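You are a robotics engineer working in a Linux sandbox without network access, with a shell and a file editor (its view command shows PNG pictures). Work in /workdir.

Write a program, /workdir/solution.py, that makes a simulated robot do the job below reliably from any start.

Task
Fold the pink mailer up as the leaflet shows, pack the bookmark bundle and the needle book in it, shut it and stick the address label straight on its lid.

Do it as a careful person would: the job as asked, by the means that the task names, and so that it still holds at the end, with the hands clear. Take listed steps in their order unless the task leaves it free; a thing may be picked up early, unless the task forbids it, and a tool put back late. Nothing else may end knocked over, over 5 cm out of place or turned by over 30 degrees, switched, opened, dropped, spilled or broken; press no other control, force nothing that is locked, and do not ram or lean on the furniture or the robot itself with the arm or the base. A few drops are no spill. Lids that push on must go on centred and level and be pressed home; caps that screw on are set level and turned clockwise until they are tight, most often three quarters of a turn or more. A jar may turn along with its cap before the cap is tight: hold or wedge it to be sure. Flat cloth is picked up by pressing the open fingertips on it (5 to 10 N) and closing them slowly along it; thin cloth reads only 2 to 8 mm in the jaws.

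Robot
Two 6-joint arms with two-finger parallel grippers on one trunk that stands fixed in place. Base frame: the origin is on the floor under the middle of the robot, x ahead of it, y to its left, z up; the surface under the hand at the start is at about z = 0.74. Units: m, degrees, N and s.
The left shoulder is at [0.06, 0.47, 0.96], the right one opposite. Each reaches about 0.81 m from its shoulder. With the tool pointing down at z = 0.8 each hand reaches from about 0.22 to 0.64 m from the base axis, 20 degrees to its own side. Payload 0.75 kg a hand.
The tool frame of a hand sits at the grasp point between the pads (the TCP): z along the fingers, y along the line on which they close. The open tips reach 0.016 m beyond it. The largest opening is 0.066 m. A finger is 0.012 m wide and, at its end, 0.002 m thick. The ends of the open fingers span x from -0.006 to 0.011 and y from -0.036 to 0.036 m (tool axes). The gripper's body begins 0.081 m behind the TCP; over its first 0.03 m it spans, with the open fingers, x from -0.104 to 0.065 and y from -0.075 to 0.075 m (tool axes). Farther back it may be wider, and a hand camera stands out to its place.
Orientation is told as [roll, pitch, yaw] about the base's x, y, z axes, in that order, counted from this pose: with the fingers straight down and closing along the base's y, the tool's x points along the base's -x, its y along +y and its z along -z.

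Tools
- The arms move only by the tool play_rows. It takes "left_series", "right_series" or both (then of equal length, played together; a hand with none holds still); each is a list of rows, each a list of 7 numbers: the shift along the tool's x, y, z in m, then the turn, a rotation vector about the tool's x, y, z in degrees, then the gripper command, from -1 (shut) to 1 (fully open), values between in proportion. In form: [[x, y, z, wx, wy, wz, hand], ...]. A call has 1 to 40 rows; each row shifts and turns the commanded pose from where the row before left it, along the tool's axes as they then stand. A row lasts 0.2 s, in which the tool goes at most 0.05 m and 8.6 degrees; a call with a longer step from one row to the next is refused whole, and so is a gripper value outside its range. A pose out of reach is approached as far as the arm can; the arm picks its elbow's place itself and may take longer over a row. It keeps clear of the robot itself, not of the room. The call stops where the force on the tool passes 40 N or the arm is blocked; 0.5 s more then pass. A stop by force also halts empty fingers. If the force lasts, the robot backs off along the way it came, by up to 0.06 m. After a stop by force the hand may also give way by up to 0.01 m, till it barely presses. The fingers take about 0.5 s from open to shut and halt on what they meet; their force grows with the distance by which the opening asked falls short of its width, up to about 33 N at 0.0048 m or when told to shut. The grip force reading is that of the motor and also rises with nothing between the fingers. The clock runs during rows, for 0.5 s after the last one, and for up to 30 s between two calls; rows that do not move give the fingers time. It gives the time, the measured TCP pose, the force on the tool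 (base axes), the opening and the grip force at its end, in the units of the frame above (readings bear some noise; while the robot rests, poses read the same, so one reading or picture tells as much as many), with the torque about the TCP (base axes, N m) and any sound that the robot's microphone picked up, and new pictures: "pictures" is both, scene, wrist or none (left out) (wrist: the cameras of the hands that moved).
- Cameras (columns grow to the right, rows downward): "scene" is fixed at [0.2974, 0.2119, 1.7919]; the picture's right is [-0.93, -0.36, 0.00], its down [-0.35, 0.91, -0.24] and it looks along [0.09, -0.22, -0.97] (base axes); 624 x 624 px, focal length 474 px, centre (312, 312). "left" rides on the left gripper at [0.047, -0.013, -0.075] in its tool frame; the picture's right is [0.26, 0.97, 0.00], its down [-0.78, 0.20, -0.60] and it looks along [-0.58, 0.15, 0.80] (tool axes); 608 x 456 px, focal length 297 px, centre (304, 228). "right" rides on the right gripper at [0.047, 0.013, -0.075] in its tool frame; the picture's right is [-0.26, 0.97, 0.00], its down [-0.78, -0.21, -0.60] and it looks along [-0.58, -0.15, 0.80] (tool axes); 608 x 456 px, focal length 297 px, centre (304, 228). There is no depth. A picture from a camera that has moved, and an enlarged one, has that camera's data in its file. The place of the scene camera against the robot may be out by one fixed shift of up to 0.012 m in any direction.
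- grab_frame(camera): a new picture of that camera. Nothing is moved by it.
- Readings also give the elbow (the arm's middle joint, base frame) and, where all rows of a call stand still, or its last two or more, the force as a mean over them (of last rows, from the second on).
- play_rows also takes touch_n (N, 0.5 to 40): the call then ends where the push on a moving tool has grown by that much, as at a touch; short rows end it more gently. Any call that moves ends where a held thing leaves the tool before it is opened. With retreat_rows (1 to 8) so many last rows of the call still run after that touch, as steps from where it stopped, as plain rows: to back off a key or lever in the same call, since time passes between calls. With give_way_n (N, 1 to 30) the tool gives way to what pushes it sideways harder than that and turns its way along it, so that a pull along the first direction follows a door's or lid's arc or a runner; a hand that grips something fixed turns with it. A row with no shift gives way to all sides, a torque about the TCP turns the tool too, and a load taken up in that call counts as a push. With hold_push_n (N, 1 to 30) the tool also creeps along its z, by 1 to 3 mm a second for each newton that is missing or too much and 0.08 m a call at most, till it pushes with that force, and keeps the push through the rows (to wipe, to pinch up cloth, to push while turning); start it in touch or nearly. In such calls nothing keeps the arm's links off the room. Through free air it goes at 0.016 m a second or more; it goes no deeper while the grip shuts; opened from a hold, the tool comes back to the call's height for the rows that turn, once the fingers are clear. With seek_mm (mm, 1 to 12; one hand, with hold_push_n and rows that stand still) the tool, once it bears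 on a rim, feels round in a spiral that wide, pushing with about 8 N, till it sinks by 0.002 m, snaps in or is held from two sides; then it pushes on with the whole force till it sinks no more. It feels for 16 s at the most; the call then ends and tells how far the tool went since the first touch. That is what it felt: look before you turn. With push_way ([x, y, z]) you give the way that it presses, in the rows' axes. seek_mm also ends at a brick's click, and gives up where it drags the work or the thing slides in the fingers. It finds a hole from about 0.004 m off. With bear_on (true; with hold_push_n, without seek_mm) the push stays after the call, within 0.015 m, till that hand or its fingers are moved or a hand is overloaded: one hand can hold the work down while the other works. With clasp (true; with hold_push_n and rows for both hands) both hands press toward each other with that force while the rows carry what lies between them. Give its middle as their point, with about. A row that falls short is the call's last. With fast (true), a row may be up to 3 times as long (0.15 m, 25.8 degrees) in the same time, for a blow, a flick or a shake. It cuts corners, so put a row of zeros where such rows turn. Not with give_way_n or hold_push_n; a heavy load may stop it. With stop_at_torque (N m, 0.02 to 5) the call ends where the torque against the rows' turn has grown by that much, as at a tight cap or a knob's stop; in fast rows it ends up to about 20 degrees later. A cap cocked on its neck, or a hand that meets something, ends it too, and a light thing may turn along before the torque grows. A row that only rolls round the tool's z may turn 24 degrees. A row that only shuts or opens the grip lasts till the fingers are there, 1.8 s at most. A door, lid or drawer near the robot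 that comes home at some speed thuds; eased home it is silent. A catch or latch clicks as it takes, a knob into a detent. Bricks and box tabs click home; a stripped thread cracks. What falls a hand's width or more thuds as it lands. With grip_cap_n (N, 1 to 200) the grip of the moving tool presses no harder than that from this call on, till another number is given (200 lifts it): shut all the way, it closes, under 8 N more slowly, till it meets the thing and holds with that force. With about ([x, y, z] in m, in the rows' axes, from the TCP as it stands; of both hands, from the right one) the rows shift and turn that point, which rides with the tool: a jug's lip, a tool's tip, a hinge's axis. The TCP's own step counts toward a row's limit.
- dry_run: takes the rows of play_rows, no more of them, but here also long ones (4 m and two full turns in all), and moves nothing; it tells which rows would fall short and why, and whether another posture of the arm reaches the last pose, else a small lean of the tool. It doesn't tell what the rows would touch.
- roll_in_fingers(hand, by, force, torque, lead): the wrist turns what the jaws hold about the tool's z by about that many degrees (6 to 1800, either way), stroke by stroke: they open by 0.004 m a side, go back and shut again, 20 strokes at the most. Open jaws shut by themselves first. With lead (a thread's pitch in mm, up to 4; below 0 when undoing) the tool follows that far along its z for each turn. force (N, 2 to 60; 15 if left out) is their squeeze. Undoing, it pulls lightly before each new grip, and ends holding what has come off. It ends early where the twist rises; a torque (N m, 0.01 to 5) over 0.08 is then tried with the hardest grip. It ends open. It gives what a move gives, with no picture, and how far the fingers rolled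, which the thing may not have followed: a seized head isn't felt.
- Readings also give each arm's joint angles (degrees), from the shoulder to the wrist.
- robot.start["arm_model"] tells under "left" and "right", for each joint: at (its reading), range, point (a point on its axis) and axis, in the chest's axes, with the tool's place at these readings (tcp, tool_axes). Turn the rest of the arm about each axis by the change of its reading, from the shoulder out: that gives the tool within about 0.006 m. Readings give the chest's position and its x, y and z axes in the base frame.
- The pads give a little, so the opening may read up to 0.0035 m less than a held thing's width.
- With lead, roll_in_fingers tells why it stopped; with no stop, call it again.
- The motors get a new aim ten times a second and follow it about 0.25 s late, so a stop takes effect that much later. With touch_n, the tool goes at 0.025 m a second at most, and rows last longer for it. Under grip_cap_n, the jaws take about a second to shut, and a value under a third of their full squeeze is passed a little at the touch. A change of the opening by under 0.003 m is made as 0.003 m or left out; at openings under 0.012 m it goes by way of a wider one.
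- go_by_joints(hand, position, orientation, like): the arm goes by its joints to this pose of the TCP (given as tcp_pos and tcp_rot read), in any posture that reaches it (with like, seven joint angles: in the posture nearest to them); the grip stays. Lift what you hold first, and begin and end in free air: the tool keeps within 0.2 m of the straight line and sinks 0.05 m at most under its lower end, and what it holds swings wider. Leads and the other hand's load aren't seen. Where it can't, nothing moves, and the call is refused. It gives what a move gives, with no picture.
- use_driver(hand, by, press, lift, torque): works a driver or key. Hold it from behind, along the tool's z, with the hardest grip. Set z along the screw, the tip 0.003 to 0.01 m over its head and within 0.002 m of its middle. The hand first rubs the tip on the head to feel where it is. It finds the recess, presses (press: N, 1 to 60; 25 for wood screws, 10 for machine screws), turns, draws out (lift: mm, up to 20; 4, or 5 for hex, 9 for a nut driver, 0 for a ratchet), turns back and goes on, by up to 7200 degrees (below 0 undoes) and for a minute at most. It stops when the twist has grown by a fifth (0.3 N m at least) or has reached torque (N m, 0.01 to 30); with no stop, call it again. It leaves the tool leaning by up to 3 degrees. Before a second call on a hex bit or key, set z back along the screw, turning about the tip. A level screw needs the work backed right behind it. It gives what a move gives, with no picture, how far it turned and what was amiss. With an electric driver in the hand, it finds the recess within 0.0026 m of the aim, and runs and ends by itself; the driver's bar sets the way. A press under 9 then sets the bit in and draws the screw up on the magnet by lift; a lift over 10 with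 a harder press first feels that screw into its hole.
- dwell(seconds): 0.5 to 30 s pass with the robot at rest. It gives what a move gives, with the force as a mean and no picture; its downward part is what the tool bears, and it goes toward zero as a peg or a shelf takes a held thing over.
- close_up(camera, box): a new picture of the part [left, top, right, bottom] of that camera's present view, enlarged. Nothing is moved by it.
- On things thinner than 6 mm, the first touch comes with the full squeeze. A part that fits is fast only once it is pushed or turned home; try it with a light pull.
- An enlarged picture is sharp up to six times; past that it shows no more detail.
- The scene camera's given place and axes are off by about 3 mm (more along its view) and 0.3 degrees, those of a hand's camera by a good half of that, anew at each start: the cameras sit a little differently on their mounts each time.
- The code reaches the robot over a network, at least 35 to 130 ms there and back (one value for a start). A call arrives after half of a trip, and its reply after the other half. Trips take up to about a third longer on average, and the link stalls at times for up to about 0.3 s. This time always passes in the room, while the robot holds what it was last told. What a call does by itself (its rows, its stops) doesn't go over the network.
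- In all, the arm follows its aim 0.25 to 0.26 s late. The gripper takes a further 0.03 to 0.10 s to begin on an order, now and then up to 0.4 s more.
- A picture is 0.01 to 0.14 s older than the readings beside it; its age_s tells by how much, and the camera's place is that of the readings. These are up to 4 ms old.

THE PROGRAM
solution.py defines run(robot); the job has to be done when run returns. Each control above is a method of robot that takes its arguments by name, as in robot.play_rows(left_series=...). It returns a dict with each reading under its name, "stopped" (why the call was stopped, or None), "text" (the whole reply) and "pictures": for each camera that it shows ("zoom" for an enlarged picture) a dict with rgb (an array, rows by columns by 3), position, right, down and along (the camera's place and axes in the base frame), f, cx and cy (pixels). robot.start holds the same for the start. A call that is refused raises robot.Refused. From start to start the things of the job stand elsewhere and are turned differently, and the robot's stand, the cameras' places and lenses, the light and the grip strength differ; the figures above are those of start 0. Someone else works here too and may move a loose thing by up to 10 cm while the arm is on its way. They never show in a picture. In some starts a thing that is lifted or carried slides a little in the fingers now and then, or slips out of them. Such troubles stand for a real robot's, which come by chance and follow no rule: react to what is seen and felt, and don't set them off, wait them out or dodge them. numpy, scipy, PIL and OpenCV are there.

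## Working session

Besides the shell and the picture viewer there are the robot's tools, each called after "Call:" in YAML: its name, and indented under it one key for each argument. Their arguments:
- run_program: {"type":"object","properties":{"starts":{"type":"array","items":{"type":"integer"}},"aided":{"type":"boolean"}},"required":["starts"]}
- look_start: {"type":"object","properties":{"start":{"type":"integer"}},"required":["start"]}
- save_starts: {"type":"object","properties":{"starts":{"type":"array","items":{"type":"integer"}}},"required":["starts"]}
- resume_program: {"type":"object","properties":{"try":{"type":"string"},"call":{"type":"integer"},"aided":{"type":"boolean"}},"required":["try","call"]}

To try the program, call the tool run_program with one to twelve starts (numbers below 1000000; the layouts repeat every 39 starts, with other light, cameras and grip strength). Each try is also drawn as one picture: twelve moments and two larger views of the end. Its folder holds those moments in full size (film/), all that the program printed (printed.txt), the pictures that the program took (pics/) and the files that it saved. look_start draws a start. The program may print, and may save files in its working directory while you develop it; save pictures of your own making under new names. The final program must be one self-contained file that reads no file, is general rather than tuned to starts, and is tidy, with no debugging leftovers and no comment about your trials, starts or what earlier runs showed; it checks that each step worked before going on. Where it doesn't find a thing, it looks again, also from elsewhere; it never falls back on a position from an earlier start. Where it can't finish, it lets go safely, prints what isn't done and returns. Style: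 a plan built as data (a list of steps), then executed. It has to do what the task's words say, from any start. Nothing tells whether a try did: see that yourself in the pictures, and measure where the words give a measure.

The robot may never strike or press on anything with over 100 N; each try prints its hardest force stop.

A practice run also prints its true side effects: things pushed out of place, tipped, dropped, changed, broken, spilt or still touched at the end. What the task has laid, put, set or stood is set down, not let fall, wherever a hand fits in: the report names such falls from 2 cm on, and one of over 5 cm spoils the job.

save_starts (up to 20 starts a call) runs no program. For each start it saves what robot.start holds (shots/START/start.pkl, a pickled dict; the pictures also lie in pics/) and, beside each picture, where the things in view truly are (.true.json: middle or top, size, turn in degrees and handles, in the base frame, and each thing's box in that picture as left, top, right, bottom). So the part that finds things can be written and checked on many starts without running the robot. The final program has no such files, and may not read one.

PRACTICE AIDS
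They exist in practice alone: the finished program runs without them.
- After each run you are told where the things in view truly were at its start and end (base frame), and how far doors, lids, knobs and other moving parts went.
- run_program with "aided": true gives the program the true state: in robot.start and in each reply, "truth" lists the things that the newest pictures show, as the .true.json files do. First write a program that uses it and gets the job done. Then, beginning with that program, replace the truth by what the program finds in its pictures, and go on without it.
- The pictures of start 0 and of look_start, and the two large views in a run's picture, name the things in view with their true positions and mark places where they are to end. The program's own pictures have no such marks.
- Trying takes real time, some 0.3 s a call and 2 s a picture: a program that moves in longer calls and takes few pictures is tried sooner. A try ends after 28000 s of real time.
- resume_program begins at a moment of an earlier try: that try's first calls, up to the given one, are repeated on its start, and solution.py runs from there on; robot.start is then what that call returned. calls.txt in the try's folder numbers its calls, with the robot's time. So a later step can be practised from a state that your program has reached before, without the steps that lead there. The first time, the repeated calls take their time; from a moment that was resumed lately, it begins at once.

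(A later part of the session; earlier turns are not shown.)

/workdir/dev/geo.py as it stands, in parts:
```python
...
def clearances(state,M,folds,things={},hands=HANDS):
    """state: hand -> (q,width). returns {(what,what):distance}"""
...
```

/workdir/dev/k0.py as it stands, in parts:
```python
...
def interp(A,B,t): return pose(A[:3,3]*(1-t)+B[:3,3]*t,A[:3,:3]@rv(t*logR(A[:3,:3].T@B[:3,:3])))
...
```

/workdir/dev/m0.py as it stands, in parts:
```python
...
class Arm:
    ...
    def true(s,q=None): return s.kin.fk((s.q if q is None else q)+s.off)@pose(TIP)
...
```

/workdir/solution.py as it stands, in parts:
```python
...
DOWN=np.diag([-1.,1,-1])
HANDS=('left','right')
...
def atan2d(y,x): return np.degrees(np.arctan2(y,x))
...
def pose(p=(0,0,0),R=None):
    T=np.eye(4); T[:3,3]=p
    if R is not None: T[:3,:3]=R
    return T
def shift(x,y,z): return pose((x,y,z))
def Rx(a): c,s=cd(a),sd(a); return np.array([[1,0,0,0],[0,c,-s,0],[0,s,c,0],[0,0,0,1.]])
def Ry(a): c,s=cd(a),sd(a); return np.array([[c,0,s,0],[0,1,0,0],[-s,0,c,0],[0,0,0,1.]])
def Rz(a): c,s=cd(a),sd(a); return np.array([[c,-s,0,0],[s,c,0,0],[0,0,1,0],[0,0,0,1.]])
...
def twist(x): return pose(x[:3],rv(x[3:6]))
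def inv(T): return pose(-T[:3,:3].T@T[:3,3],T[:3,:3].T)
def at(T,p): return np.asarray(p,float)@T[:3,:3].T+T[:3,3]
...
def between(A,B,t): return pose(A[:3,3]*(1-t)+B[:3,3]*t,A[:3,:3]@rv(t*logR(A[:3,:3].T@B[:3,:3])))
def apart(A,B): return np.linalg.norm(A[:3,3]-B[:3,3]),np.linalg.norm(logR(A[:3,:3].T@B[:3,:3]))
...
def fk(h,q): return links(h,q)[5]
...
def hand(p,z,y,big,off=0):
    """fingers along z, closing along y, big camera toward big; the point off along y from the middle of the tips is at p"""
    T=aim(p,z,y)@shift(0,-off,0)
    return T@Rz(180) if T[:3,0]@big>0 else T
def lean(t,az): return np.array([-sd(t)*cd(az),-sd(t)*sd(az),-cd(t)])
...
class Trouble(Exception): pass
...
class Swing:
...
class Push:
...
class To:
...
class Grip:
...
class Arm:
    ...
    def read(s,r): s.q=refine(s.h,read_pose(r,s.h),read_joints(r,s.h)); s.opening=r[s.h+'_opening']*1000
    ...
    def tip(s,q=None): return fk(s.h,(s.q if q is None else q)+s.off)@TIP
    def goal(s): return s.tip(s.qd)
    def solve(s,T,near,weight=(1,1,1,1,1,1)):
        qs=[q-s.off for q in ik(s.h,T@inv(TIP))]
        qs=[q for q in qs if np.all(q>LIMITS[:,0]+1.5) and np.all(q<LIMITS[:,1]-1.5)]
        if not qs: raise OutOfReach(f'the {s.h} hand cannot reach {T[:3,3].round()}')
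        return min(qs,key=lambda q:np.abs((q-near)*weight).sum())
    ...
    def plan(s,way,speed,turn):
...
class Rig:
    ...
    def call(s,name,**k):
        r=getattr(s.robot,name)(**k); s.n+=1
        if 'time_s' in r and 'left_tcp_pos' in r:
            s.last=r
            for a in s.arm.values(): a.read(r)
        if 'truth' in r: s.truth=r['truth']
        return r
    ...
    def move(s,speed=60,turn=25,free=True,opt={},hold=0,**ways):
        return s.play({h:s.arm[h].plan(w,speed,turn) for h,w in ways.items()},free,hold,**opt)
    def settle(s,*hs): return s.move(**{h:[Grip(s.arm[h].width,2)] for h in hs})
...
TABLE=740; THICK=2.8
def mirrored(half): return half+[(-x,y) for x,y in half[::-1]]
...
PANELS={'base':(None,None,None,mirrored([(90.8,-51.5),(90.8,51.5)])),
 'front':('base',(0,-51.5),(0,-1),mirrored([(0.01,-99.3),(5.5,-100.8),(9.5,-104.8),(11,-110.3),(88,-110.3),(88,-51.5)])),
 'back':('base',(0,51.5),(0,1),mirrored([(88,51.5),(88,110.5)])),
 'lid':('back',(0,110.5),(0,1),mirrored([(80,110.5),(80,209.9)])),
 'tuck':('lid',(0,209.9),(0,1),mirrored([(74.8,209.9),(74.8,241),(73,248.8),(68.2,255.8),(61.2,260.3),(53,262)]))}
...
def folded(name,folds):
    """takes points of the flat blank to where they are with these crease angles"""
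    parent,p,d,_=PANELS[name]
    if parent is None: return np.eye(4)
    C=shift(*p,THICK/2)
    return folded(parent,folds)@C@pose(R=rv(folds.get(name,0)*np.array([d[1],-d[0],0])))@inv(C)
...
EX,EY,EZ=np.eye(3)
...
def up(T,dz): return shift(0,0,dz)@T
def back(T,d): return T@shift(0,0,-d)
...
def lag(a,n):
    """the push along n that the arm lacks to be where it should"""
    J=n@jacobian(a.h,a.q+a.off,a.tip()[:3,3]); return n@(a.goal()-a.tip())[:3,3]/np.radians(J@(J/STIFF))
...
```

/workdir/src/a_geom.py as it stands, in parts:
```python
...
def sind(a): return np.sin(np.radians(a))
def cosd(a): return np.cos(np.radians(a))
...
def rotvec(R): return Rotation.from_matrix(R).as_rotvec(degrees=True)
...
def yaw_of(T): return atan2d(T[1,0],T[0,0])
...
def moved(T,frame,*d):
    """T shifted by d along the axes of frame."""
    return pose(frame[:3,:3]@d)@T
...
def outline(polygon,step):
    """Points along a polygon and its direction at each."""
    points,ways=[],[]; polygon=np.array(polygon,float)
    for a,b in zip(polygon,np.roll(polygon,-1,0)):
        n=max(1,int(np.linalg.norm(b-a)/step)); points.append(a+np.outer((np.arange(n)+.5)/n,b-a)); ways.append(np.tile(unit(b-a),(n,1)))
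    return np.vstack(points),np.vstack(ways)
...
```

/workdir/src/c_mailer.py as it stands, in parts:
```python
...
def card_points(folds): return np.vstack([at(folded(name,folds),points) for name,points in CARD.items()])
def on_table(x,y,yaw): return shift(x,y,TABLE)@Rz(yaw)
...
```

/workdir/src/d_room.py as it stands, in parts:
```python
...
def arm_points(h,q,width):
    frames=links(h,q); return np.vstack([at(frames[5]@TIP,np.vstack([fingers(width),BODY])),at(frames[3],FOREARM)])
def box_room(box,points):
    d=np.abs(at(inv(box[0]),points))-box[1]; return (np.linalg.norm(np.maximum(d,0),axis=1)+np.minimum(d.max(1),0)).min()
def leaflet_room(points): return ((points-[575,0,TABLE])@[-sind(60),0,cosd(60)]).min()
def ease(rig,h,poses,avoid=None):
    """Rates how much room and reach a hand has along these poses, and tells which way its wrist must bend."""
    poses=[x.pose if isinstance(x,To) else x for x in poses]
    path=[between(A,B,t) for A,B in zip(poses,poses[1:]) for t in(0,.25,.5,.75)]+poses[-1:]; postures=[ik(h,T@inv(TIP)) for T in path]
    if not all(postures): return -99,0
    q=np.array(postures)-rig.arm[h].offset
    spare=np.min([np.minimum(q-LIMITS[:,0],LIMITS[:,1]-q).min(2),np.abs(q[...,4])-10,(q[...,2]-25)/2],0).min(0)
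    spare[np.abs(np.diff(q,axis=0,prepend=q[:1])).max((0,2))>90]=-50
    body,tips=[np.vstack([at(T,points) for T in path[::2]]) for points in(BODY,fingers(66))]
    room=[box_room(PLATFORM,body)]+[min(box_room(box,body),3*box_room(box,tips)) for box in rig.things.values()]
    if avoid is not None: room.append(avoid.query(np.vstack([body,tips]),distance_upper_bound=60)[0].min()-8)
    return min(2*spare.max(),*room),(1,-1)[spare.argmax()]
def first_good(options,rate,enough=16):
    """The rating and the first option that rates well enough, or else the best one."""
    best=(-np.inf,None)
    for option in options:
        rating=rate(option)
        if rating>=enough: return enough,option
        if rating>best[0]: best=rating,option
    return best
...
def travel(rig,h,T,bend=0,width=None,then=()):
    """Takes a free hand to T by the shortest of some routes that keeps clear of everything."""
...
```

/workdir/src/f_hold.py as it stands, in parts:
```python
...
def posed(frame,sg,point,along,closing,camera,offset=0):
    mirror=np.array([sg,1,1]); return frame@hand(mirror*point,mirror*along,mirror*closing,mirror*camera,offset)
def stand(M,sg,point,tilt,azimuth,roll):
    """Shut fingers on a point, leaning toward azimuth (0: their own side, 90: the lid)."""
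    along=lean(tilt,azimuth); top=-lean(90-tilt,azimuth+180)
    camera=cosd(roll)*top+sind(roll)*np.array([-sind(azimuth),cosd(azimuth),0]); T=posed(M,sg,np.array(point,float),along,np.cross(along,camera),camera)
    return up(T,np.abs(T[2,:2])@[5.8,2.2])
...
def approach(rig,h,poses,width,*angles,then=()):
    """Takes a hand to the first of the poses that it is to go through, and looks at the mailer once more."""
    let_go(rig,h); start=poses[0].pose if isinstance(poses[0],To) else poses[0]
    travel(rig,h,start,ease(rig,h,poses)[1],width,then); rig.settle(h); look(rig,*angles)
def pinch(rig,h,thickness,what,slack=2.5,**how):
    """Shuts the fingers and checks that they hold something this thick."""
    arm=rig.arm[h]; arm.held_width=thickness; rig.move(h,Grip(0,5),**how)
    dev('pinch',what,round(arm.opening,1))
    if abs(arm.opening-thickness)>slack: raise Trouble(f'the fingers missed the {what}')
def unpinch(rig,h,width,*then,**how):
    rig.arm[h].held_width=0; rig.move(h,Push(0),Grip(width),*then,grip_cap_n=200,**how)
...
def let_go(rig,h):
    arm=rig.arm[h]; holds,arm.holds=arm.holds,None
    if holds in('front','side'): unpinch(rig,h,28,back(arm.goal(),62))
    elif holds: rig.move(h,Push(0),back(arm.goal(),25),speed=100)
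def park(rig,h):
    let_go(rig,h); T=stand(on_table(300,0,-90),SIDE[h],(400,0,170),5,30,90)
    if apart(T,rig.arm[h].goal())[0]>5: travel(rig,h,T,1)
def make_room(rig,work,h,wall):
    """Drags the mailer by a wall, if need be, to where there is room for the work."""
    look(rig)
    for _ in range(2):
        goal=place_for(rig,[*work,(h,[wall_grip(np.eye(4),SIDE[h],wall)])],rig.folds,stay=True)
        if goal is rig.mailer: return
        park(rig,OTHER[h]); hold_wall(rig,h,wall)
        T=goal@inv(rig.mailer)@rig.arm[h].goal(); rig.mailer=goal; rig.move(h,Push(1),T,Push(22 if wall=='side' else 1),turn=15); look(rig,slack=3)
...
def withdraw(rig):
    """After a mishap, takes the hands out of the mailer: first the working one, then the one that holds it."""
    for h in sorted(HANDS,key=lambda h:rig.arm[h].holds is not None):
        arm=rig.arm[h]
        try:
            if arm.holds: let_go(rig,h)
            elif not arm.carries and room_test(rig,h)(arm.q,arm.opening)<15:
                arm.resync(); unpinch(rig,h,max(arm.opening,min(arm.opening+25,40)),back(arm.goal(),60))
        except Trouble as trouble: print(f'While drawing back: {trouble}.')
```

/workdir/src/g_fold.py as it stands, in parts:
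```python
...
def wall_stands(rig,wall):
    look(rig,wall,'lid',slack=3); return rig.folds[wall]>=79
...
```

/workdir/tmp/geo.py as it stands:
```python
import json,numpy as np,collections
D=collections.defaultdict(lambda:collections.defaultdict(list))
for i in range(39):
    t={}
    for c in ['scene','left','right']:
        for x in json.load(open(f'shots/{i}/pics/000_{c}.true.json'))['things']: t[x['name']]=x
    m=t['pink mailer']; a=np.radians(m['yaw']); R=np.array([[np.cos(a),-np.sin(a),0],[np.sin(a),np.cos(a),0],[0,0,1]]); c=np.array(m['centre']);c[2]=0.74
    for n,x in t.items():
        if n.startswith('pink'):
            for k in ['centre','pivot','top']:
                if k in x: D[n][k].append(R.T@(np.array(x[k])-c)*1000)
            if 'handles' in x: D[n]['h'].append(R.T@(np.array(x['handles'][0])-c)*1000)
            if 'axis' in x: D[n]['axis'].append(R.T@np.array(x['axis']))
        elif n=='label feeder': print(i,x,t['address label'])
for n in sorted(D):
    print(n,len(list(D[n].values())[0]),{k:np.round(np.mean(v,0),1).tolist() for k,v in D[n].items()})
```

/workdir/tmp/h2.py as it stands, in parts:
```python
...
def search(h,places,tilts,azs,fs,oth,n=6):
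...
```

View /workdir/start0/pics/000_scene.png

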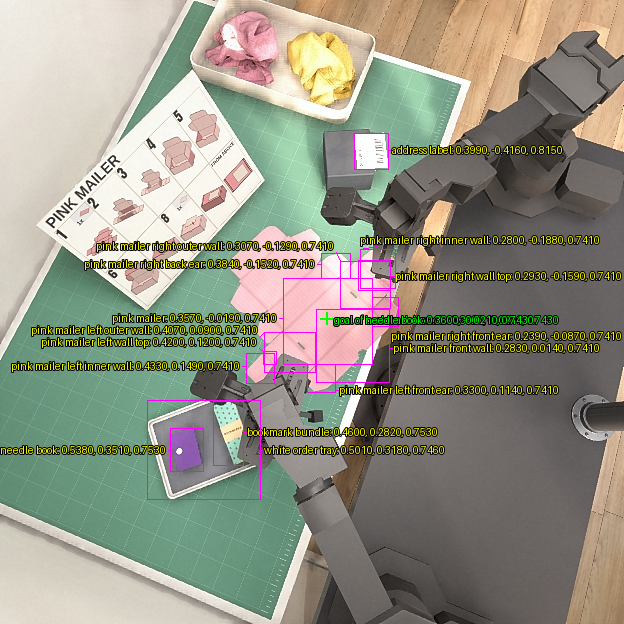

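```bash
cd /workdir; cat > src/h_pack.py <<'E'
## Packing and shutting
Load=namedtuple('Load','name grip origin')  # grip: the pose of the fingertips in the thing's frame
def item_grip(tilt): return shift(0,0,-4)@Ry(tilt)@hand((0,0,0),-EZ,EY,EX)
def way_in(M,name,grip,turn):
    """The way of a hand that brings a thing over the left wall and down into the mailer."""
    floor=ITEMS[name].floor; spots=[(-165,-43,91),(-40,-38,87),(0,-14,83),(0,-3,floor+38),(0,2,floor+13)]
    return [M@shift(*spot)@Rx(6)@Rz(turn)@grip for spot in spots]
def set_out(rig):
    """Leaves the mailer where it can be packed, shut and labelled, with both hands off it."""
    M=np.eye(4); work=[('left',way_in(M,'needle book',item_grip(0),180)[1:]),('left',[straddle(M,*key) for key in SHUT_KEYS[::3]])]
    make_room(rig,[*work,('right',lay_way(M,corner_grip(0,1)))],'right','side')
    for h in HANDS: park(rig,h)
def is_set_out(rig):
    look(rig,'lid'); return not any(arm.holds for arm in rig.arm.values())
def pack(rig,name):
    """Takes a thing by its long sides and sets it down in the mailer."""
    h='left'; arm=rig.arm[h]; size=ITEMS[name].size; opening=min(66,size[1]+16); park(rig,h); look(rig,'lid'); item=find_item(rig,name)
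    card=cKDTree(at(rig.mailer,card_points(rig.folds)))
    def rate(option):
        grip=item_grip(option[0]); T=item@Rz(option[1])@grip
        return min(ease(rig,h,[up(T,95),T],card,'tray')[0],ease(rig,h,way_in(rig.mailer,name,grip,option[2]))[0])
    _,(tilt,turn,turn_in)=first_good([(tilt,turn,turn_in) for tilt in(0,12,-12,24,-24) for turn in(0,180) for turn_in in(180,0)],rate)
    grip=item_grip(tilt); item=item@Rz(turn); travel(rig,h,up(item@grip,60),ease(rig,h,[up(item@grip,95),item@grip])[1],opening,[up(item@grip,35)]); rig.settle(h)
    item=check_item(rig,name,item); T=item@grip; rig.move(h,up(T,20),free=True); rig.move(h,T,speed=30)
    if arm.lag()[2]<-5: raise Trouble(f'a finger came down on something beside the {name}')
    pinch(rig,h,size[1]-1,name,3.5,wait=1,grip_cap_n=25); arm.carries=Load(name,grip,item)
    rig.move(h,up(T,95),speed=80); check_grip(rig,h); look(rig,'lid'); way=way_in(rig.mailer,name,grip,turn_in)
    rig.move(h,Swing(arm.solve(way[0],bend=ease(rig,h,way)[1])),free=True); check_grip(rig,h); look(rig)
    way=way_in(rig.mailer,name,grip_now(rig,h),turn_in); rig.move(h,*way[1:3],speed=80,free=True); check_grip(rig,h); rig.move(h,*way[3:],speed=40)
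    if arm.lag()[2]<-8: raise Trouble(f'the {name} does not go down into the mailer')
    arm.carries=None; unpinch(rig,h,size[1]+5,*[moved(way[4],rig.mailer,*d) for d in((0,-4,20),(0,-22,80-ITEMS[name].floor))],speed=40)
def check_grip(rig,h):
    arm=rig.arm[h]
    if abs(arm.opening-arm.held_width)>4:
        name=arm.carries.name; arm.carries=None; unpinch(rig,h,66); raise Trouble(f'the {name} slipped out of the fingers')
def put_back(rig,h):
    """Sets a carried thing down where it was taken."""
    arm=rig.arm[h]; load=arm.carries; T=load.origin@load.grip; here=arm.goal()
    rig.move(h,up(here,max(0,TABLE+95-here[2,3]))); travel(rig,h,up(T,95),then=[up(T,30)]); rig.move(h,up(T,2),speed=30)
    arm.carries=None; unpinch(rig,h,66,up(T,70))
def on_lid(lid,tuck,name,d):
    """The point on the outside of the lid or its tuck flap that lies d beyond the crease between them."""
    return at(folded(name,{'back':90,'lid':lid,'tuck':tuck}),(2,209.9+d,0))
def lid_touch(M,point,slope,offset):
    R=Rx(slope)[:3,:3]; return posed(M,-1,point+5.8*sind(25)*R[:,2],R@lean(25,0),R@EY,-EX,offset)
def straddle(M,lid,tuck,slope=None,width=58):
    """One fingertip lies on the tuck flap; the other one on the lid, unless a slope of the hand is given."""
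    point=on_lid(lid,tuck,'tuck',38); span=on_lid(lid,tuck,'lid',-34)-point
    if slope is None: slope,width=atan2d(span[2],span[1]),np.linalg.norm(span)
    return To(lid_touch(M,point,slope,-width/2),width,(0,0,-np.interp(lid,[0,50,70],[5,8,12])))
SHUT_KEYS=[(-15,88,0),(0,90,-6),(12,90,-12),(25,91),(35,95),(45,102),(52,109),(57,113),(63,113),(69,112)]
PUSH_HOME=[(74,50,30,14),(80,56,18,17),(86,58,8,19),(91,58,3,18)]  # the lid's angle, the opening, the slope, the push
def shut(rig):
    """Draws the lid down by its tuck flap, steers the flap behind the front wall and pushes the lid home."""
    h='left'; arm=rig.arm[h]
    def keys():
        lid,tuck=rig.folds['lid'],rig.folds['tuck']; slope=[np.interp(lid,[-15,12],[0,-12])]*int(lid<18)
        return [(lid,tuck,*slope),(lid+3,tuck+12,*slope)]+[key for key in SHUT_KEYS if key[0]>lid+6]
    def above(): return moved(straddle(rig.mailer,*keys()[0]).pose,rig.mailer,0,15,25)
    park(rig,'right'); look(rig,'lid','tuck'); approach(rig,h,[above()]+[straddle(rig.mailer,*key) for key in keys()],58,'lid','tuck')
    start,*way=keys(); rig.move(h,above(),straddle(rig.mailer,*start)._replace(force=None),free=True)
    for key in way:
        rig.folds.update(lid=key[0],tuck=key[1]); rig.move(h,straddle(rig.mailer,*key),speed=30,turn=20); dev('lid',key[:2],angles=('lid','tuck'),force=h,when=key[0] in(0,35,57,69))
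    for lid,width,slope,push in PUSH_HOME:
        rig.folds.update(lid=lid,tuck=180-lid); T=lid_touch(rig.mailer,on_lid(lid,0,'lid',-31),slope,width/2)
        rig.move(h,To(T,width,-push*(rig.mailer@Rx(lid/2-45))[:3,2]),speed=25,wait=1); dev('home',lid,angles=('lid','tuck'),force=h)
        if arm.lag()[2]<-10: break
    rig.move(h,Push(0),up(arm.goal(),70))
def is_shut(rig):
    look(rig,'lid','tuck',slack=2); return rig.folds['lid']>86
## The label
LABEL_SPOT=shift(20,2,60)  # where the leaflet shows it
HINGE=-11.5  # the line about which the label's free edge bends up
def corner_grip(swing,flip):
    """The pads lie on the faces of the label's right front corner."""
    R=Rz(swing)[:3,:3]; return hand((30,-22,0),R@EY,EZ,flip*R@EX)
def tilted(pitch,y=HINGE): return shift(0,y,0)@Rx(-pitch)@shift(0,-y,0)
def peel_way(label,grip,pitch):
    """The lower pad, sloping by pitch, rises under the free edge and bends it up against the upper pad."""
    def under(bend,width,z=0): return To(label@shift(0,23.5*(cosd(pitch)-cosd(bend)),23.5*(sind(bend)-sind(pitch))+z)@tilted(pitch)@shift(0,0,width/2)@grip,width)
    start=under(0,50,-7)
    return [To(back(start.pose,30),50),start]+[under(share*pitch,width) for share,width in((0,50),(.25,40),(.5,28),(.75,16),(1,6),(1,0))]
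def lay_way(M,grip,pitch=40):
    """The label comes down on its far edge, and then lies down flat up to the corner that is held."""
    return [M@LABEL_SPOT@shift(0,0,z)@tilted(pitch,y)@grip for z,y in((45,35),(20,35),(0,35),(0,HINGE))]
def peel_label(rig):
    h='right'; arm=rig.arm[h]
    for x in HANDS: park(rig,x)
    look(rig); label=find_label(rig)
    def poses(grip,pitch): way=peel_way(label,grip,pitch); return [way[0].pose,way[1].pose,way[-1].pose,up(way[-1].pose,85)]
    def rate(option):
        grip=corner_grip(*option[:2]); return min(ease(rig,h,poses(grip,option[2]),touch='feeder')[0],ease(rig,h,lay_way(rig.mailer,grip))[0])
    rating,(swing,flip,pitch)=first_good([(swing,flip,pitch) for pitch in(50,55,45,60,40,65,35) for swing in(0,-20,20,40) for flip in(1,-1)],rate)
    dev('label plan',round(rating),swing,flip,pitch)
    grip=corner_grip(swing,flip); start=poses(grip,pitch)[0]; travel(rig,h,up(start,15),ease(rig,h,poses(grip,pitch),touch='feeder')[1],50,[start]); rig.settle(h)
    label=check_label(rig,label); way=peel_way(label,grip,pitch); rig.move(h,*way[:2],speed=30,free=True); rig.move(h,*way[2:],Grip(0,4),speed=20)
    dev('label pinch',round(arm.opening,1)); arm.carries=Load('label',grip,label); rig.move(h,up(way[-1].pose,20),speed=30); rig.move(h,up(way[-1].pose,85))
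def lay_label(rig):
    """Lays the label on the lid. Its glue clings to the lower finger, so the other hand pins it while that one slides out."""
    h='right'; arm=rig.arm[h]; look(rig); way=lay_way(rig.mailer,arm.carries.grip)
    travel(rig,h,way[0],ease(rig,h,way)[1],then=way[1:2]); rig.settle(h); look(rig)
    way=lay_way(rig.mailer,label_grip_now(rig)); rig.move(h,way[1],free=True); rig.move(h,*way[2:],speed=20,wait=2)
    spot=rig.mailer@LABEL_SPOT; busy=cKDTree(arm_points(h,arm.q+arm.offset,12))
    pins=[stand(spot,-1,(8,7,0),tilt,azimuth,90) for tilt in(35,44,28,50) for azimuth in(15,35,0)]
    rating,pin=first_good(pins,lambda T:ease(rig,'left',[up(T,40),T],busy)[0]); dev('pin',round(rating))
    travel(rig,'left',up(pin,40),ease(rig,'left',[up(pin,40),pin])[1],0,[up(pin,10)]); rig.move('left',pin,Push(15),speed=20); rig.arm['left'].holds='label'
    T=way[-1]@shift(0,6*np.sign(way[-1][2,1]),0); rig.move(h,To(T,12),Grip(12,2),speed=20); arm.carries=None
    for d in(6,12,20,35): rig.move(h,moved(T,spot,0,-d,0),speed=20,wait=2)
    rig.move(h,up(arm.goal(),40)); park(rig,h); let_go(rig,'left')
def rub_label(rig):
    """Presses the label down all over, from its middle outward."""
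    h='left'; points=[(0,0),(-30,0),(-30,23),(0,23),(30,23),(30,0),(30,-23),(0,-23),(-30,-23)]
    def dabs(tilt,azimuth): return [stand(rig.mailer@LABEL_SPOT,-1,(x,y,0),tilt,azimuth,90) for x,y in points]
    _,leaning=first_good([(tilt,azimuth) for tilt in(20,28,10) for azimuth in(5,-30,35)],lambda leaning:ease(rig,h,dabs(*leaning))[0])
    approach(rig,h,[up(T,25) for T in dabs(*leaning)],0)
    for T in dabs(*leaning): rig.move(h,up(T,12),T,Push(9),Grip(0,2),Push(0),up(T,12),speed=50)
    rig.move(h,up(rig.arm[h].goal(),50))
def stand_clear(rig):
    for h in HANDS: park(rig,h)
def is_clear(rig): return all(np.linalg.norm(arm.tip()[:3,3]-rig.mailer[:3,3])>200 for arm in rig.arm.values())
E
cat > src/i_plan.py <<'E'
## The job
Step=namedtuple('Step','name do check arguments',defaults=((),))
def side_steps(h):
    return [Step(f'fold the {h} front ear in',fold_ear,ear_is_in,(h,'front')),Step(f'fold the {h} back ear in',fold_ear,ear_is_in,(h,'back')),
            Step(f'raise the {h} side',raise_side,side_is_raised,(h,)),Step(f'roll the {h} side in and lock it',roll_side,side_is_locked,(h,))]
PLAN=[Step('find the things',survey,is_surveyed),Step('raise the back wall',fold_back,lambda rig:wall_stands(rig,'back')),Step('raise the front wall',fold_front,lambda rig:wall_stands(rig,'front')),
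 *side_steps('left'),*side_steps('right'),Step('bend the tuck flap',fold_tuck,tuck_is_bent),
 Step('fold the right wing in',fold_wing,wing_is_in,('right',)),Step('fold the left wing in',fold_wing,wing_is_in,('left',)),Step('set the mailer out for packing',set_out,is_set_out),
 Step('pack the bookmark bundle',pack,is_packed,('bookmark bundle',)),Step('pack the needle book',pack,is_packed,('needle book',)),Step('shut the lid',shut,is_shut),
 Step('peel the label off its feeder',peel_label,label_is_held),Step('lay the label on the lid',lay_label,label_is_on),Step('rub the label down',rub_label,label_is_on),Step('take the hands away',stand_clear,is_clear)]
TRIES=4
def attempt(rig,action,*arguments):
    """What the action returns; if it runs into trouble, the hands draw back and that is None."""
    try: return action(rig,*arguments)
    except Trouble as trouble:
        print(f'Trouble: {trouble}.'); dev('TROUBLE',trouble); withdraw(rig)
def carry_out(rig,step):
    """Repeats a step till its check finds it done."""
    for _ in range(TRIES):
        attempt(rig,step.do,*step.arguments)
        if attempt(rig,step.check,*step.arguments): return True
        dev('NOT DONE',step.name)
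    return False
def run(robot):
    rig=Rig(robot)
    for number,step in enumerate(PLAN):
        if not carry_out(rig,step):
            withdraw(rig); attempt(rig,stand_clear); print('Not done: '+'; '.join(later.name for later in PLAN[number:-1])+'.')
            return
        print(f'Done: {step.name}.')
E
python3 - <<'E'
import re
p='/workdir/src/d_room.py'; s=open(p).read()
s=s.replace('def ease(rig,h,poses,avoid=None):\n    """Rates how much room and reach a hand has along these poses, and tells which way its wrist must bend."""','def ease(rig,h,poses,avoid=None,touch=None):\n    """Rates how much room and reach a hand has along these poses, and tells which way its wrist must bend.\n\n    avoid holds further points to keep away from; touch names a thing that the fingers may meet.\n    """')
s=s.replace("[min(box_room(box,body),3*box_room(box,tips)) for box in rig.things.values()]","[box_room(box,body) for box in rig.things.values()]+[3*box_room(box,tips) for name,box in rig.things.items() if name!=touch]")
open(p,'w').write(s)
p='/workdir/src/f_hold.py'; s=open(p).read()
s=s.replace("""            if arm.holds: let_go(rig,h)
            elif not arm.carries and""","""            if arm.holds: let_go(rig,h)
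            elif arm.carries and arm.carries.name in ITEMS: put_back(rig,h)
            elif not arm.carries and""")
open(p,'w').write(s)
E
cat > src/e_vision.py <<'E'
## Pictures
Item=namedtuple('Item','size floor')
ITEMS={'bookmark bundle':Item((132,46,16),3),'needle book':Item((76,52,16),19)}
def camera_pose(picture):
    axes=np.c_[picture['right'],picture['down'],picture['along']]; return pose(np.array(picture['position'])*1000,Rotation.from_matrix(axes).as_matrix())
def project(picture,T,points):
    d=(points-T[:3,3])@T[:3,:3]; return d[...,:2]/np.maximum(d[...,2:],1)*picture['f']+[picture['cx']-.5,picture['cy']-.5]
E
cat > dev/hook.py <<'E'
# ---------------------------------------------------------------- dev: logging, truth, recording, resume
import pickle,time,os
FAKE=False; RIG=None; LOG=None
NAMES={'front':'front wall','back':'back wall','lid':'lid','tuck':'tuck flap'}
for s_,n_ in(('R','right'),('L','left')):
    for a_,b_ in(('front ear','front ear'),('back ear','back ear'),('outer','outer wall'),('top','wall top'),('inner','inner wall'),('wing','lid wing')): NAMES[s_+' '+a_]=n_+' '+b_
_init,_call=Rig.__init__,Rig.call
def _init2(s,robot):
    global RIG; RIG=s; s.n=0; s.t=0; s.truth={}; s.fresh={}; s.step=''; _init(s,robot); s.truth={x['name']:x for x in robot.start.get('truth',[])}
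def _call2(s,name,**k):
    s.n+=1; r=_call(s,name,**k); s.t=r.get('time_s',s.t)
    if name in('play_rows','dwell'): s.fresh={}; s.last=r
    if r.get('pictures'): t={x['name']:x for x in r.get('truth',[])}; s.truth.update(t); s.fresh.update(t)
    if r.get('stopped'): dev('stop:',r['stopped'][:90])
    for l in r.get('text','').split('\n'):
        if 'heard' in l: dev(l[:80])
    return r
Rig.__init__,Rig.call=_init2,_call2
def ab(n): return ''.join(w[0] for w in n.split()).upper() if ' ' in n else n
def get_truth(rig,names):
    for cam in('scene','left','right'):
        if AIDED and not FAKE and not all(n in rig.fresh for n in names): rig.call('grab_frame',camera=cam)
    return rig.fresh if not FAKE else rig.truth
def true_folds(t): return {n:t['pink mailer '+v]['now'] for n,v in NAMES.items() if 'pink mailer '+v in t}
def true_pose(x): return shift(*np.array(x['centre'])*1000)@Rz(x['yaw'])
def true_mailer(t): x=t['pink mailer']; return on_table(x['centre'][0]*1000,x['centre'][1]*1000,x['yaw'])
def diff(A,B): D=inv(A)@B; return '(%.1f,%.1f,%.1f)'%(D[0,3],D[1,3],yaw_of(D))
def dev(*a,when=True,angles=None,force=None):
    global LOG
    if not when: return
    rig=RIG; line=' '.join(map(str,a))
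    if angles and AIDED and VERBOSE and not FAKE:
        names=[angles] if isinstance(angles,str) else angles; f=true_folds(get_truth(rig,['pink mailer '+NAMES[n] for n in names]))
        line+=' '+' '.join(f'{ab(n)}={f[n]:.0f}' for n in names if n in f)
    if force and not FAKE:
        R=rig.mailer[:3,:3].T; line+=' lag%s F%s'%((R@rig.arm[force].lag()).round().astype(int),(R@rig.last[force+'_contact_force']).round().astype(int))
    if FAKE: return rig.robot.note(line)
    LOG=LOG or open('log.txt','w'); LOG.write(f'{rig.n} {rig.t:.0f} {line}\n'); LOG.flush()
def state_of(rig): return dict(rig={n:v for n,v in rig.__dict__.items() if n not in('robot','arm')},arm={h:dict(a.__dict__) for h,a in rig.arm.items()})
def plain(x):
    if isinstance(x,Load): return ('Load',*x)
    return {k:plain(v) for k,v in x.items()} if isinstance(x,dict) else x
def restore(robot,d):
    global RIG
    rig=RIG=Rig.__new__(Rig); rig.__dict__.update(d['rig']); rig.robot=robot; rig.arm={}
    for h in HANDS:
        a=rig.arm[h]=Arm.__new__(Arm); a.__dict__.update(d['arm'][h])
        if a.carries: a.carries=Load(*a.carries[1:])
    return rig
def packed(c): return dict(c,rgb=cv2.imencode('.png',c['rgb'])[1])
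def record(rig,kind,pictures,**k):
    if FAKE: return
    d=state_of(rig); d['rig']=dict(d['rig'],scene=dict(rig.scene,rgb=None),last=None)
    pickle.dump(plain(dict(d,kind=kind,pictures={n:packed(c) for n,c in pictures.items()},**k)),open(f'rec_{rig.n:04d}_{kind}.pkl','wb'))
def run(robot):
    global AIDED
    AIDED='truth' in robot.start; first=0
    if RESUME: rig=restore(robot,pickle.load(open('/workdir/runs/%s/step%02d.pkl'%RESUME,'rb'))); first=RESUME[1]
    else: rig=Rig(robot)
    t0=time.time()
    for number,step in list(enumerate(PLAN))[first:STOP]:
        rig.step=step.name; dev('==',number,step.name)
        if not FAKE: pickle.dump(plain(state_of(rig)),open('step%02d.pkl'%number,'wb'))
        if not carry_out(rig,step): print('FAILED',number,step.name); break
    else:
        if not FAKE: pickle.dump(plain(state_of(rig)),open('step%02d.pkl'%(number+1),'wb'))
    dev('== end')
    if not FAKE: print('calls',rig.n,'sim',round(rig.t),'real',round(time.time()-t0))
E
cat > dev/truth.py <<'E'
# ---------------------------------------------------------------- dev: truth in place of vision
HALF=[(0,-99.3),(5.5,-100.8),(9.5,-104.8),(11,-110.3),(88,-110.3),(88,-108.2),(109.5,-106.7),(134.6,-92.3),(134.6,-58.8),(130.5,-54.5),(130.5,-53),(150.3,-53),(150.3,-48.7),(213.3,-45.6),(213.3,-10),(216.2,-8),(216.2,8),(213.3,10),(213.3,45.6),(150.3,48.7),(150.3,53),(130.5,53),(130.5,54.5),(134.6,58.8),(134.6,92.3),(109.5,106.7),(88,108.2),(88,110.8),(86.5,113.7),(94.7,117),(102.7,122.2),(112.7,131.6),(120.6,141.6),(129.1,155),(129.1,185.5),(80,203),(80,210),(74.8,210),(74.8,241),(73,248.8),(68.2,255.8),(61.2,260.3),(53,262)]
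OUT_=np.array(mirrored(HALF)[:-1]); SLOT_=np.array([(82,-10.7),(82,10.7),(86.3,10.7),(86.3,-10.7)])
def edge_points_(rgb):
    im=cv2.GaussianBlur(rgb.astype('f4'),(0,0),1.0); F=im[...,0]-im[...,1]; S=im.sum(2)+30; H=F/S
    gx=cv2.Sobel(F,cv2.CV_32F,1,0)/8; gy=cv2.Sobel(F,cv2.CV_32F,0,1)/8; g=np.hypot(gx,gy)
    v,u=np.nonzero(g>6); n=-np.c_[gx[v,u],gy[v,u]]/g[v,u][:,None]; p=np.c_[u,v].astype(float)
    get=lambda I,q: map_coordinates(I,[q[:,1],q[:,0]],order=1,mode='nearest')
    a,b,c=get(g,p-n),g[v,u],get(g,p+n); k=(b>=a)&(b>c)
    p=p+n*(0.5*(a-c)/np.minimum(a-2*b+c,-1e-6))[:,None]
    k&=(get(H,p-3*n)>0.04)&(get(H,p+3.5*n)<-0.04)&(get(S,p-3*n)>250)
    return p[k],n[k]
def fit_flat_(c,T0,M):
    p,n=edge_points_(c['rgb'])
    P,D=map(np.vstack,zip(*[outline(x,1) for x in (OUT_,SLOT_,(SLOT_*[-1,1])[::-1])]))
    P=at(M,np.c_[P,0*P[:,0]+2.6]); D=np.c_[D,0*D[:,0]]@M[:3,:3].T
    x=np.zeros(6); mk=lambda x:T0@twist(x)
    for s in [25,25,20,15,10,8,6,4,3,2,1.5,1,1,.7,.7,.7]:
        T=mk(x); u=project(c,T,P); t=project(c,T,P+.1*D)-u; t/=np.linalg.norm(t,axis=1)[:,None]+1e-12; N=np.c_[-t[:,1],t[:,0]]
        W=3*s+4
        d,j=cKDTree(np.c_[u,N*W]).query(np.c_[p,n*W])
        res=lambda x:((project(c,mk(x),P[j])-p)*N[j]).sum(1)
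        r=res(x); w=1/(1+(r/s)**2)**2*(d<4*s+3)
        J=np.stack([(res(x+1e-3*e)-r)/1e-3 for e in np.eye(6)],1)
        pr=np.diag(1/np.array([10]*3+[4]*3)**2)*(5*s)**2
        x=x-np.linalg.solve(J.T@(w[:,None]*J)+pr,J.T@(w*r)+pr@x)
    return mk(x),w.mean(),np.linalg.inv(J.T@(w[:,None]*J)+1e-6*np.eye(6))
def pictures_(rig,points,cams=('scene','left','right')):
    o={}
    if FAKE: return o
    for cam in cams:
        if cam=='scene' and points is not None:
            u=project(rig.scene,rig.scene_pose,points); box=np.clip(np.r_[u.min(0)-25,u.max(0)+25],0,624).astype(int).tolist()
            o[cam]=rig.call('close_up',camera=cam,box=box)['pictures']['zoom']
        else: o[cam]=rig.call('grab_frame',camera=cam)['pictures'][cam]
    return o
def survey(rig):
    M=rig.mailer=true_mailer(rig.truth); stand_clear(rig); record(rig,'start',pictures_(rig,None)); views=[]
    for (X,Y,Z,tilt,yaw,pit) in [(130,20,120,10,0,0),(110,-30,110,35,10,25),(120,60,130,25,70,10),(140,0,100,20,-35,20)]:
        rig.play({h:rig.arm[h].plan([Swing(rig.arm[h].solve(pose(at(M,(-sg*X,Y,Z)),(Rx(-sg*tilt)@Ry(pit)@Rz(-sg*yaw))[:3,:3]@DOWN),bend=1))],60,25) for h,sg in zip(HANDS,(1,-1))},wait=3,free=True)
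        pics=pictures_(rig,None,HANDS); record(rig,'cal',pics)
        for h,c in pics.items():
            T,w,cov=fit_flat_(c,camera_pose(c),M)
            if w>.4: views.append((h,rig.arm[h].q.copy(),inv(fk(h,rig.arm[h].q))@camera_pose(c),T,cov))
            else: dev('bad view',h,w)
    def err(x,v):
        h,q,C,T,cov=v; y=x[:12] if h=='left' else x[12:24]
        D=inv(fk(h,q+y[:6])@C@twist(y[6:]))@M@shift(x[24],x[25],0)@Rz(x[26])@inv(M)@T
        return np.r_[D[:3,3],rotvec(D[:3,:3])]
    if not FAKE:
        W=[np.linalg.cholesky(np.linalg.inv(v[4]+np.diag([.5]*3+[.09]*3)**2)).T for v in views]
        sig=np.r_[np.tile([.4,.4,.5,1,1,4,1.5,1.5,1.5,.17,.17,.17],2),.5,.5,.35]
        x=least_squares(lambda x:np.r_[np.concatenate([w@err(x,v) for w,v in zip(W,views)]),x/sig],np.zeros(27),x_scale=sig).x
        for h,y in zip(HANDS,(x[:12],x[12:24])): rig.arm[h].offset=y[:6]; rig.arm[h].mount=twist(y[6:]); dev(h,y.round(1))
        rig.mailer=M@shift(x[24],x[25],0)@Rz(x[26])
    stand_clear(rig); record(rig,'things',pictures_(rig,at(rig.mailer,card_points({})))); t=rig.truth
    L=true_pose(t['address label']); L[2,3]=TABLE; rig.things['feeder']=(L@shift(0,36,38),np.array([60,71,38]))
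    if 'white order tray' in t: T=true_pose(t['white order tray'])
    else: a,b=[true_pose(t[n])[:3,3] for n in ITEMS]; T=shift(*(a+b)/2)@Rz(atan2d(*(a-b)[1::-1])+90)
    T[2,3]=TABLE; rig.things['tray']=(T@shift(0,0,10),np.array([85,115,11]))
def is_surveyed(rig): return True
def look(rig,*names,slack=1):
    if FAKE: return
    pics=pictures_(rig,at(rig.mailer,card_points(rig.folds))); record(rig,'look',pics,names=names,slack=slack); t=rig.fresh; f=true_folds(t)
    M=true_mailer(t) if 'pink mailer' in t else rig.mailer; d,a=apart(M,rig.mailer)
    dev('look',diff(rig.mailer,M),*[f'{ab(n)}={f.get(n,999):.0f}/{rig.folds[n]:.0f}' for n in NAMES if n in names or abs(f.get(n,rig.folds[n])-rig.folds[n])>8])
    rig.mailer=M; rig.folds.update({n:f[n] for n in names if n in f})
    if d>15*slack or a>8*slack: raise Trouble('the mailer has moved')
def true_thing(rig,name,near,kind):
    record(rig,kind,pictures_(rig,near),name=name); x=rig.truth[name]; return true_pose(x)
def around(T,r): return at(T,np.array([[-r,-r,0],[-r,r,0],[r,-r,0],[r,r,0]]))
def find_item(rig,name): return true_thing(rig,name,around(rig.things['tray'][0],130),'item')
def check_item(rig,name,item):
    T=true_thing(rig,name,around(item,90),'hover'); return min((T,T@Rz(180)),key=lambda T:apart(T,item)[1])
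def grip_now(rig,h):
    a=rig.arm[h]
    if not FAKE: T=true_thing(rig,a.carries.name,around(a.tip(),90),'carry'); D=inv(T)@a.tip()@inv(a.carries.grip); dev('in hand',D[:3,3].round(1),round(yaw_of(D)))
    return a.carries.grip
def is_packed(rig,name):
    if FAKE: return True
    T=inv(rig.mailer)@true_thing(rig,name,around(rig.mailer,130),'packed'); dev('packed',T[:3,3].round(),round(yaw_of(T))); return abs(T[0,3])<50 and abs(T[1,3])<40 and T[2,3]<40
def find_label(rig): return up(true_thing(rig,'address label',around(rig.things['feeder'][0],110),'label'),.3)
def check_label(rig,label): return up(true_thing(rig,'address label',around(label,70),'labelhover'),.3)
def label_is_held(rig):
    if FAKE: return True
    T=true_thing(rig,'address label',around(rig.arm['right'].tip(),120),'labelheld'); ok=T[2,3]>840
    if not ok: rig.arm['right'].carries=None
    return ok
def label_grip_now(rig):
    a=rig.arm['right']
    if not FAKE: T=true_thing(rig,'address label',around(a.tip(),120),'labelcarry'); dev('label in hand',at(inv(a.tip()@inv(a.carries.grip)),T[:3,3]).round(1))
    return a.carries.grip
def label_is_on(rig):
    if FAKE: return True
    look(rig); T=inv(rig.mailer@LABEL_SPOT)@true_thing(rig,'address label',around(rig.mailer,130),'labelon'); x=rig.truth['address label']; dev('label on',T[:3,3].round(),round(yaw_of(T)),x.get('tilt'),x.get('foot_top_z'))
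    return np.linalg.norm(T[:3,3])<15
E
cat > build.py <<'E'
"""python3 build.py [truth] [quiet] [resume=RUN:STEP] [stop=N] [tries=N] [extra=file] -> dev version of solution.py"""
import sys,glob,pickle,os
o=dict(a.split('=') if '=' in a else (a,1) for a in sys.argv[1:])
s=''.join(open(f).read() for f in sorted(glob.glob('/workdir/src/[a-h]_*.py')))
if 'truth' in o: s+=open('/workdir/dev/truth.py').read()
if 'extra' in o: s+=open(o['extra']).read()
s+=open('/workdir/src/i_plan.py').read()+open('/workdir/dev/hook.py').read()
if 'truth' not in o and os.path.exists('/workdir/dev/spy.py'): s+=open('/workdir/dev/spy.py').read()
if 'after' in o: s+=open(o['after']).read()
R=None
if 'resume' in o:
    run,step=o['resume'].split(':'); run=os.path.basename(glob.glob(f'/workdir/runs/{int(run):03d}_*')[0]); R=(run,int(step))
    print('resume',run,'call',pickle.load(open('/workdir/runs/%s/step%02d.pkl'%R,'rb'))['rig']['n'])
s+=f"RESUME={R}; STOP={o.get('stop',99)}; VERBOSE={'quiet' not in o}; TRIES={o.get('tries','TRIES')}; AIDED=False\n"
compile(s,'solution.py','exec'); open(o.get('out','/workdir/solution.py'),'w').write(s)
E
cat > dev/fake2.py <<'E'
"""offline stand-in: python3 dev/fake2.py START... [-v] [-n] (tmp/fake_solution.py; checks reach, joints, clearances)"""
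import sys,json,glob,pickle,numpy as np,re,time,inspect,builtins
G={}; exec(open('/workdir/tmp/fake_solution.py').read(),G); G.update(cd=G['cosd'],sd=G['sind']); B=G['BODY']; exec(open('/workdir/dev/geo.py').read(),G); globals().update({k:v for k,v in G.items() if k[0]!='_'})
def truth_of(n):
    t={}
    for f in glob.glob(f'/workdir/shots/{n%39}/pics/*.true.json'): t.update({x['name']:x for x in json.load(open(f))['things']})
    return list(t.values())
class Fake:
    Refused=ZeroDivisionError
    def __init__(s,n):
        s.n=n; s.start=pickle.load(open(f'/workdir/shots/{n%39}/start.pkl','rb')); s.start['truth']=truth_of(n); s.r=dict(s.start,pictures={}); s.rows=0; s.folds={}; s.M=None; s.out=[]
    def note(s,line):
        if '-n' in sys.argv or re.match('TROUBLE|NOT|tight',line): s.out.append(f'  {G["RIG"].step[:22]}: {line}')
    def watch(s,rig,steps):
        o=[]; worst={}; new=dict(rig.folds); M=rig.mailer; n=max(map(len,steps.values()))
        for i in sorted(set(list(range(0,n,3))+[n-1])):
            t=(i+1)/n; st={h:(steps[h][min(i,len(steps[h])-1)][:2] if h in steps else (rig.arm[h].q_wanted,rig.arm[h].width)) for h in HANDS}
            st={h:(q+rig.arm[h].offset,max(w,rig.arm[h].held_width)) for h,(q,w) in st.items()}
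            f={k:s.folds.get(k,0)*(1-t)+v*t for k,v in new.items()}; Mt=between(s.M,M,t) if s.M is not None else M
            c=clearances(st,Mt,f,rig.things); P=at(Mt,card_points(f)); c.update({('card',k):box_room(b,P) for k,b in rig.things.items()}); c['card','leaflet']=leaflet_room(P)
            for h in HANDS: c[h[0]+'.hand','leaflet']=leaflet_room(arm_points(h,*st[h]))
            for k,d in c.items(): worst[k]=min(worst.get(k,99),d)
        s.folds=new; s.M=M
        for h,p in steps.items():
            Q=np.array([x[0] for x in p]); m=np.abs(Q[:,4]).min()
            if m<9 and not any(f.function in('travel','survey') for f in inspect.stack(0)[:5]): o.append(h[0]+f' SING{m:.0f}')
        card=lambda k:k[1] in PANELS
        lim=lambda k:-99 if card(k) and '-c' not in sys.argv and re.search('tip|fing',k[0]) else -4.6 if 'tip' in k[0] and not k[1].startswith('r.') else -1.9 if 'fing' in k[0] and not k[1].startswith('r.') else 10 if k[1]=='robot' or k[1].startswith('r.') else 0 if card(k) or k[1]=='leaflet' else 3
        bad={k:d for k,d in worst.items() if d<lim(k) and not(k[1]=='tray' and 'pack' in rig.step and re.search('tip|fing',k[0])) and not(k[1]=='feeder' and 'peel' in rig.step and re.search('tip|fing',k[0]))}
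        tag='/'.join(f.function for f in inspect.stack(0)[2:] if f.function not in('play','move','settle','attempt','carry_out','run','<module>','one','_play') and f.filename=='<string>')
        if bad or o or '-v' in sys.argv: s.out.append(' '.join(['  ',rig.step[:22]+':',tag,str(n),*o,*[f'{a}/{b}:{d:.0f}' for (a,b),d in bad.items()]]))
    def play_rows(s,**k):
        text=''; rig=G['RIG']
        for h in HANDS:
            if h+'_series' in k:
                a=rig.arm[h]; T=fk(h,a.q_expected); sg=-1 if h=='left' else 1; rows=len(k[h+'_series'])
                s.r[h+'_tcp_pos']=T[:3,3]/1000; s.r[h+'_tcp_rot']=Rotation.from_matrix(T[:3,:3]@DOWN).as_euler('xyz',degrees=True)
                s.r[h+'_joint angles']=np.insert(a.q_expected*[sg,1,1,sg,1,sg],2,0); s.r[h+'_opening']=max(a.width,a.held_width)/1000
                if a.held_width==9.6 and a.goal()[2,3]<TABLE+16: text='click'
        s.rows+=rows+2.5
        return dict(s.r,text=text,stopped=None)
    def dwell(s,seconds): s.rows+=5*seconds; return dict(s.r,text='',stopped=None)
G['FAKE']=True; _play=Rig.play
def play(rig,states,**k): rig.robot.watch(rig,states); _play(rig,states,**k)
if '-f' not in sys.argv: Rig.play=play
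def one(n):
    f=Fake(n); t=time.time(); G['print']=lambda *a:f.out.append(' '.join(map(str,a))) if a[0]=='FAILED' else None; G['run'](f)
    return '\n'.join([f'{n}: sim {f.rows/5:.0f}s real {time.time()-t:.0f}s']+f.out)
if __name__=='__main__':
    from multiprocessing import Pool
    starts=[int(a) for a in sys.argv[1:] if a.isdigit()] or range(39)
    with Pool(2) as p:
        for o in p.imap(one,starts): print(o,flush=True)
E
cat > fk.sh <<'E'
cd /workdir; python3 build.py truth tries=1 out=tmp/fake_solution.py $B && OMP_NUM_THREADS=1 OPENBLAS_NUM_THREADS=1 python3 dev/fake2.py "$@"
E
time sh fk.sh 24 -n 2>&1 | tail -70
```

```text
multiprocessing.pool.RemoteTraceback: 
"""
Traceback (most recent call last):
  File "/workdir/dev/fake2.py", line 47, in one
    f=Fake(n); t=time.time(); G['print']=lambda *a:f.out.append(' '.join(map(str,a))) if a[0]=='FAILED' else None; G['run'](f)
                                                                                                                   ~~~~~~~~^^^
  File "<string>", line 949, in run
  File "<string>", line 875, in carry_out
  File "<string>", line 869, in attempt
  File "<string>", line 650, in set_out
  File "<string>", line 397, in make_room
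  File "<string>", line 304, in place_for
  File "<string>", line 301, in rate
ValueError: setting an array element with a sequence. The requested array has an inhomogeneous shape after 1 dimensions. The detected shape was (3,) + inhomogeneous part.
"""

The above exception was the direct cause of the following exception:

Traceback (most recent call last):
  File "/workdir/dev/fake2.py", line 53, in <module>
    for o in p.imap(one,starts): print(o,flush=True)
             ~~~~~~^^^^^^^^^^^^
ValueError: setting an array element with a sequence. The requested array has an inhomogeneous shape after 1 dimensions. The detected shape was (3,) + inhomogeneous part.
real	0m28.462s
user	0m28.243s
sys	0m0.103s
```

```bash
cd /workdir; sed -i "s/\[straddle(M,\*key) for key in SHUT_KEYS\[::3\]\]/[straddle(M,*key).pose for key in SHUT_KEYS[::3]]/" src/h_pack.py; time sh fk.sh 24 -n 2>&1 | grep -vE 'push|: roll|: shut|: down|: lift|pinch|: lid|: home' | tail -70
```

```text
  raise the back wall: plan left 16 7 16 15 ((10, -5, 3), 35, -30, 0)
  raise the back wall: place 20 [385.  50.] -90
  raise the back wall: plan right -99 -99 16 0 ((0, 12, 3), 15, -15, 30)
   raise the back wall: travel/approach/pry/raise_back/fold_back 13 card/leaflet:-62
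   raise the back wall: approach/pry/raise_back/fold_back 2 card/leaflet:-62
   raise the back wall: pry/raise_back/fold_back 8 card/leaflet:-62
  raise the back wall: lag [0. 0. 0.]
   raise the back wall: pry/raise_back/fold_back 1 card/leaflet:-62
   raise the back wall: pry/raise_back/fold_back 9 card/leaflet:-62
  raise the back wall: pried 56.0
   raise the back wall: pry/raise_back/fold_back 10 card/leaflet:-62
   raise the back wall: travel/raise_back/fold_back 30 card/leaflet:-62
   raise the back wall: travel/approach/hold_floor/raise_back/fold_back 19 card/leaflet:-62
   raise the back wall: approach/hold_floor/raise_back/fold_back 2 card/leaflet:-62
   raise the back wall: hold_floor/raise_back/fold_back 7 card/leaflet:-62
   raise the back wall: raise_back/fold_back 5 card/leaflet:-62
   raise the back wall: raise_back/fold_back 2 card/leaflet:-62
  raise the back wall: overfolded
  raise the front wall: == 2 raise the front wall
  raise the front wall: lag [0. 0. 0.]
  raise the front wall: pried 53.0
  raise the front wall: overfolded
  fold the left front ea: == 3 fold the left front ear in
  fold the left front ea: tight way right -2
  fold the left front ea: squeezed 13.0
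  fold the left back ear: == 4 fold the left back ear in
   fold the left back ear: fold_ear 4 l.rail/L wing:-7
   fold the left back ear: fold_ear 3 l.rail/L wing:-10
  fold the left back ear: squeezed 13.0
   fold the left back ear: fold_ear 13 l.rail/L wing:-3
  raise the left side: == 5 raise the left side
  raise the left side: lag [-0.  0.  0.]
  raise the left side: pried 58.0
  raise the left side: hooked
  roll the left side in : == 6 roll the left side in and lock it
  fold the right front e: == 7 fold the right front ear in
  fold the right front e: place 20 [385. 100.] -90
  fold the right front e: squeezed 13.0
  fold the right back ea: == 8 fold the right back ear in
   fold the right back ea: fold_ear 4 r.rail/R wing:-6
   fold the right back ea: fold_ear 3 r.rail/R wing:-10
  fold the right back ea: squeezed 13.0
   fold the right back ea: fold_ear 13 r.rail/R wing:-5
  raise the right side: == 9 raise the right side
  raise the right side: lag [ 0. -0.  0.]
  raise the right side: pried 58.0
  raise the right side: place 20 [370.  70.] -100
  raise the right side: hooked
  roll the right side in: == 10 roll the right side in and lock it
  bend the tuck flap: == 11 bend the tuck flap
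  bend the tuck flap: turned
  fold the right wing in: == 12 fold the right wing in
  fold the right wing in: place 15 [370.  30.] -90
  fold the right wing in: turned
  fold the right wing in: squeezed
  fold the left wing in: == 13 fold the left wing in
  fold the left wing in: turned
  fold the left wing in: squeezed
  set the mailer out for: == 14 set the mailer out for packing
  set the mailer out for: place 20 [370.  30.] -80
  pack the bookmark bund: == 15 pack the bookmark bundle
  pack the needle book: == 16 pack the needle book
  shut the lid: == 17 shut the lid
  peel the label off its: == 18 peel the label off its feeder
  peel the label off its: label plan 16 0 1 50
  lay the label on the l: == 19 lay the label on the lid
  lay the label on the l: pin 15
  rub the label down: == 20 rub the label down
  take the hands away: == 21 take the hands away
  take the hands away: == end
real	0m35.310s
user	0m35.121s
sys	0m0.105s
```

```bash
cd /workdir; sed -i "s/; c\['card','leaflet'\]=leaflet_room(P)/; c['card','leaflet']=leaflet_room(P) if new['back']>59 else 99/" dev/fake2.py; (nohup sh fk.sh > tmp/fk_all.txt 2>&1 &) ; sleep 3; python3 build.py truth tries=2
```

```text
(no output)
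```

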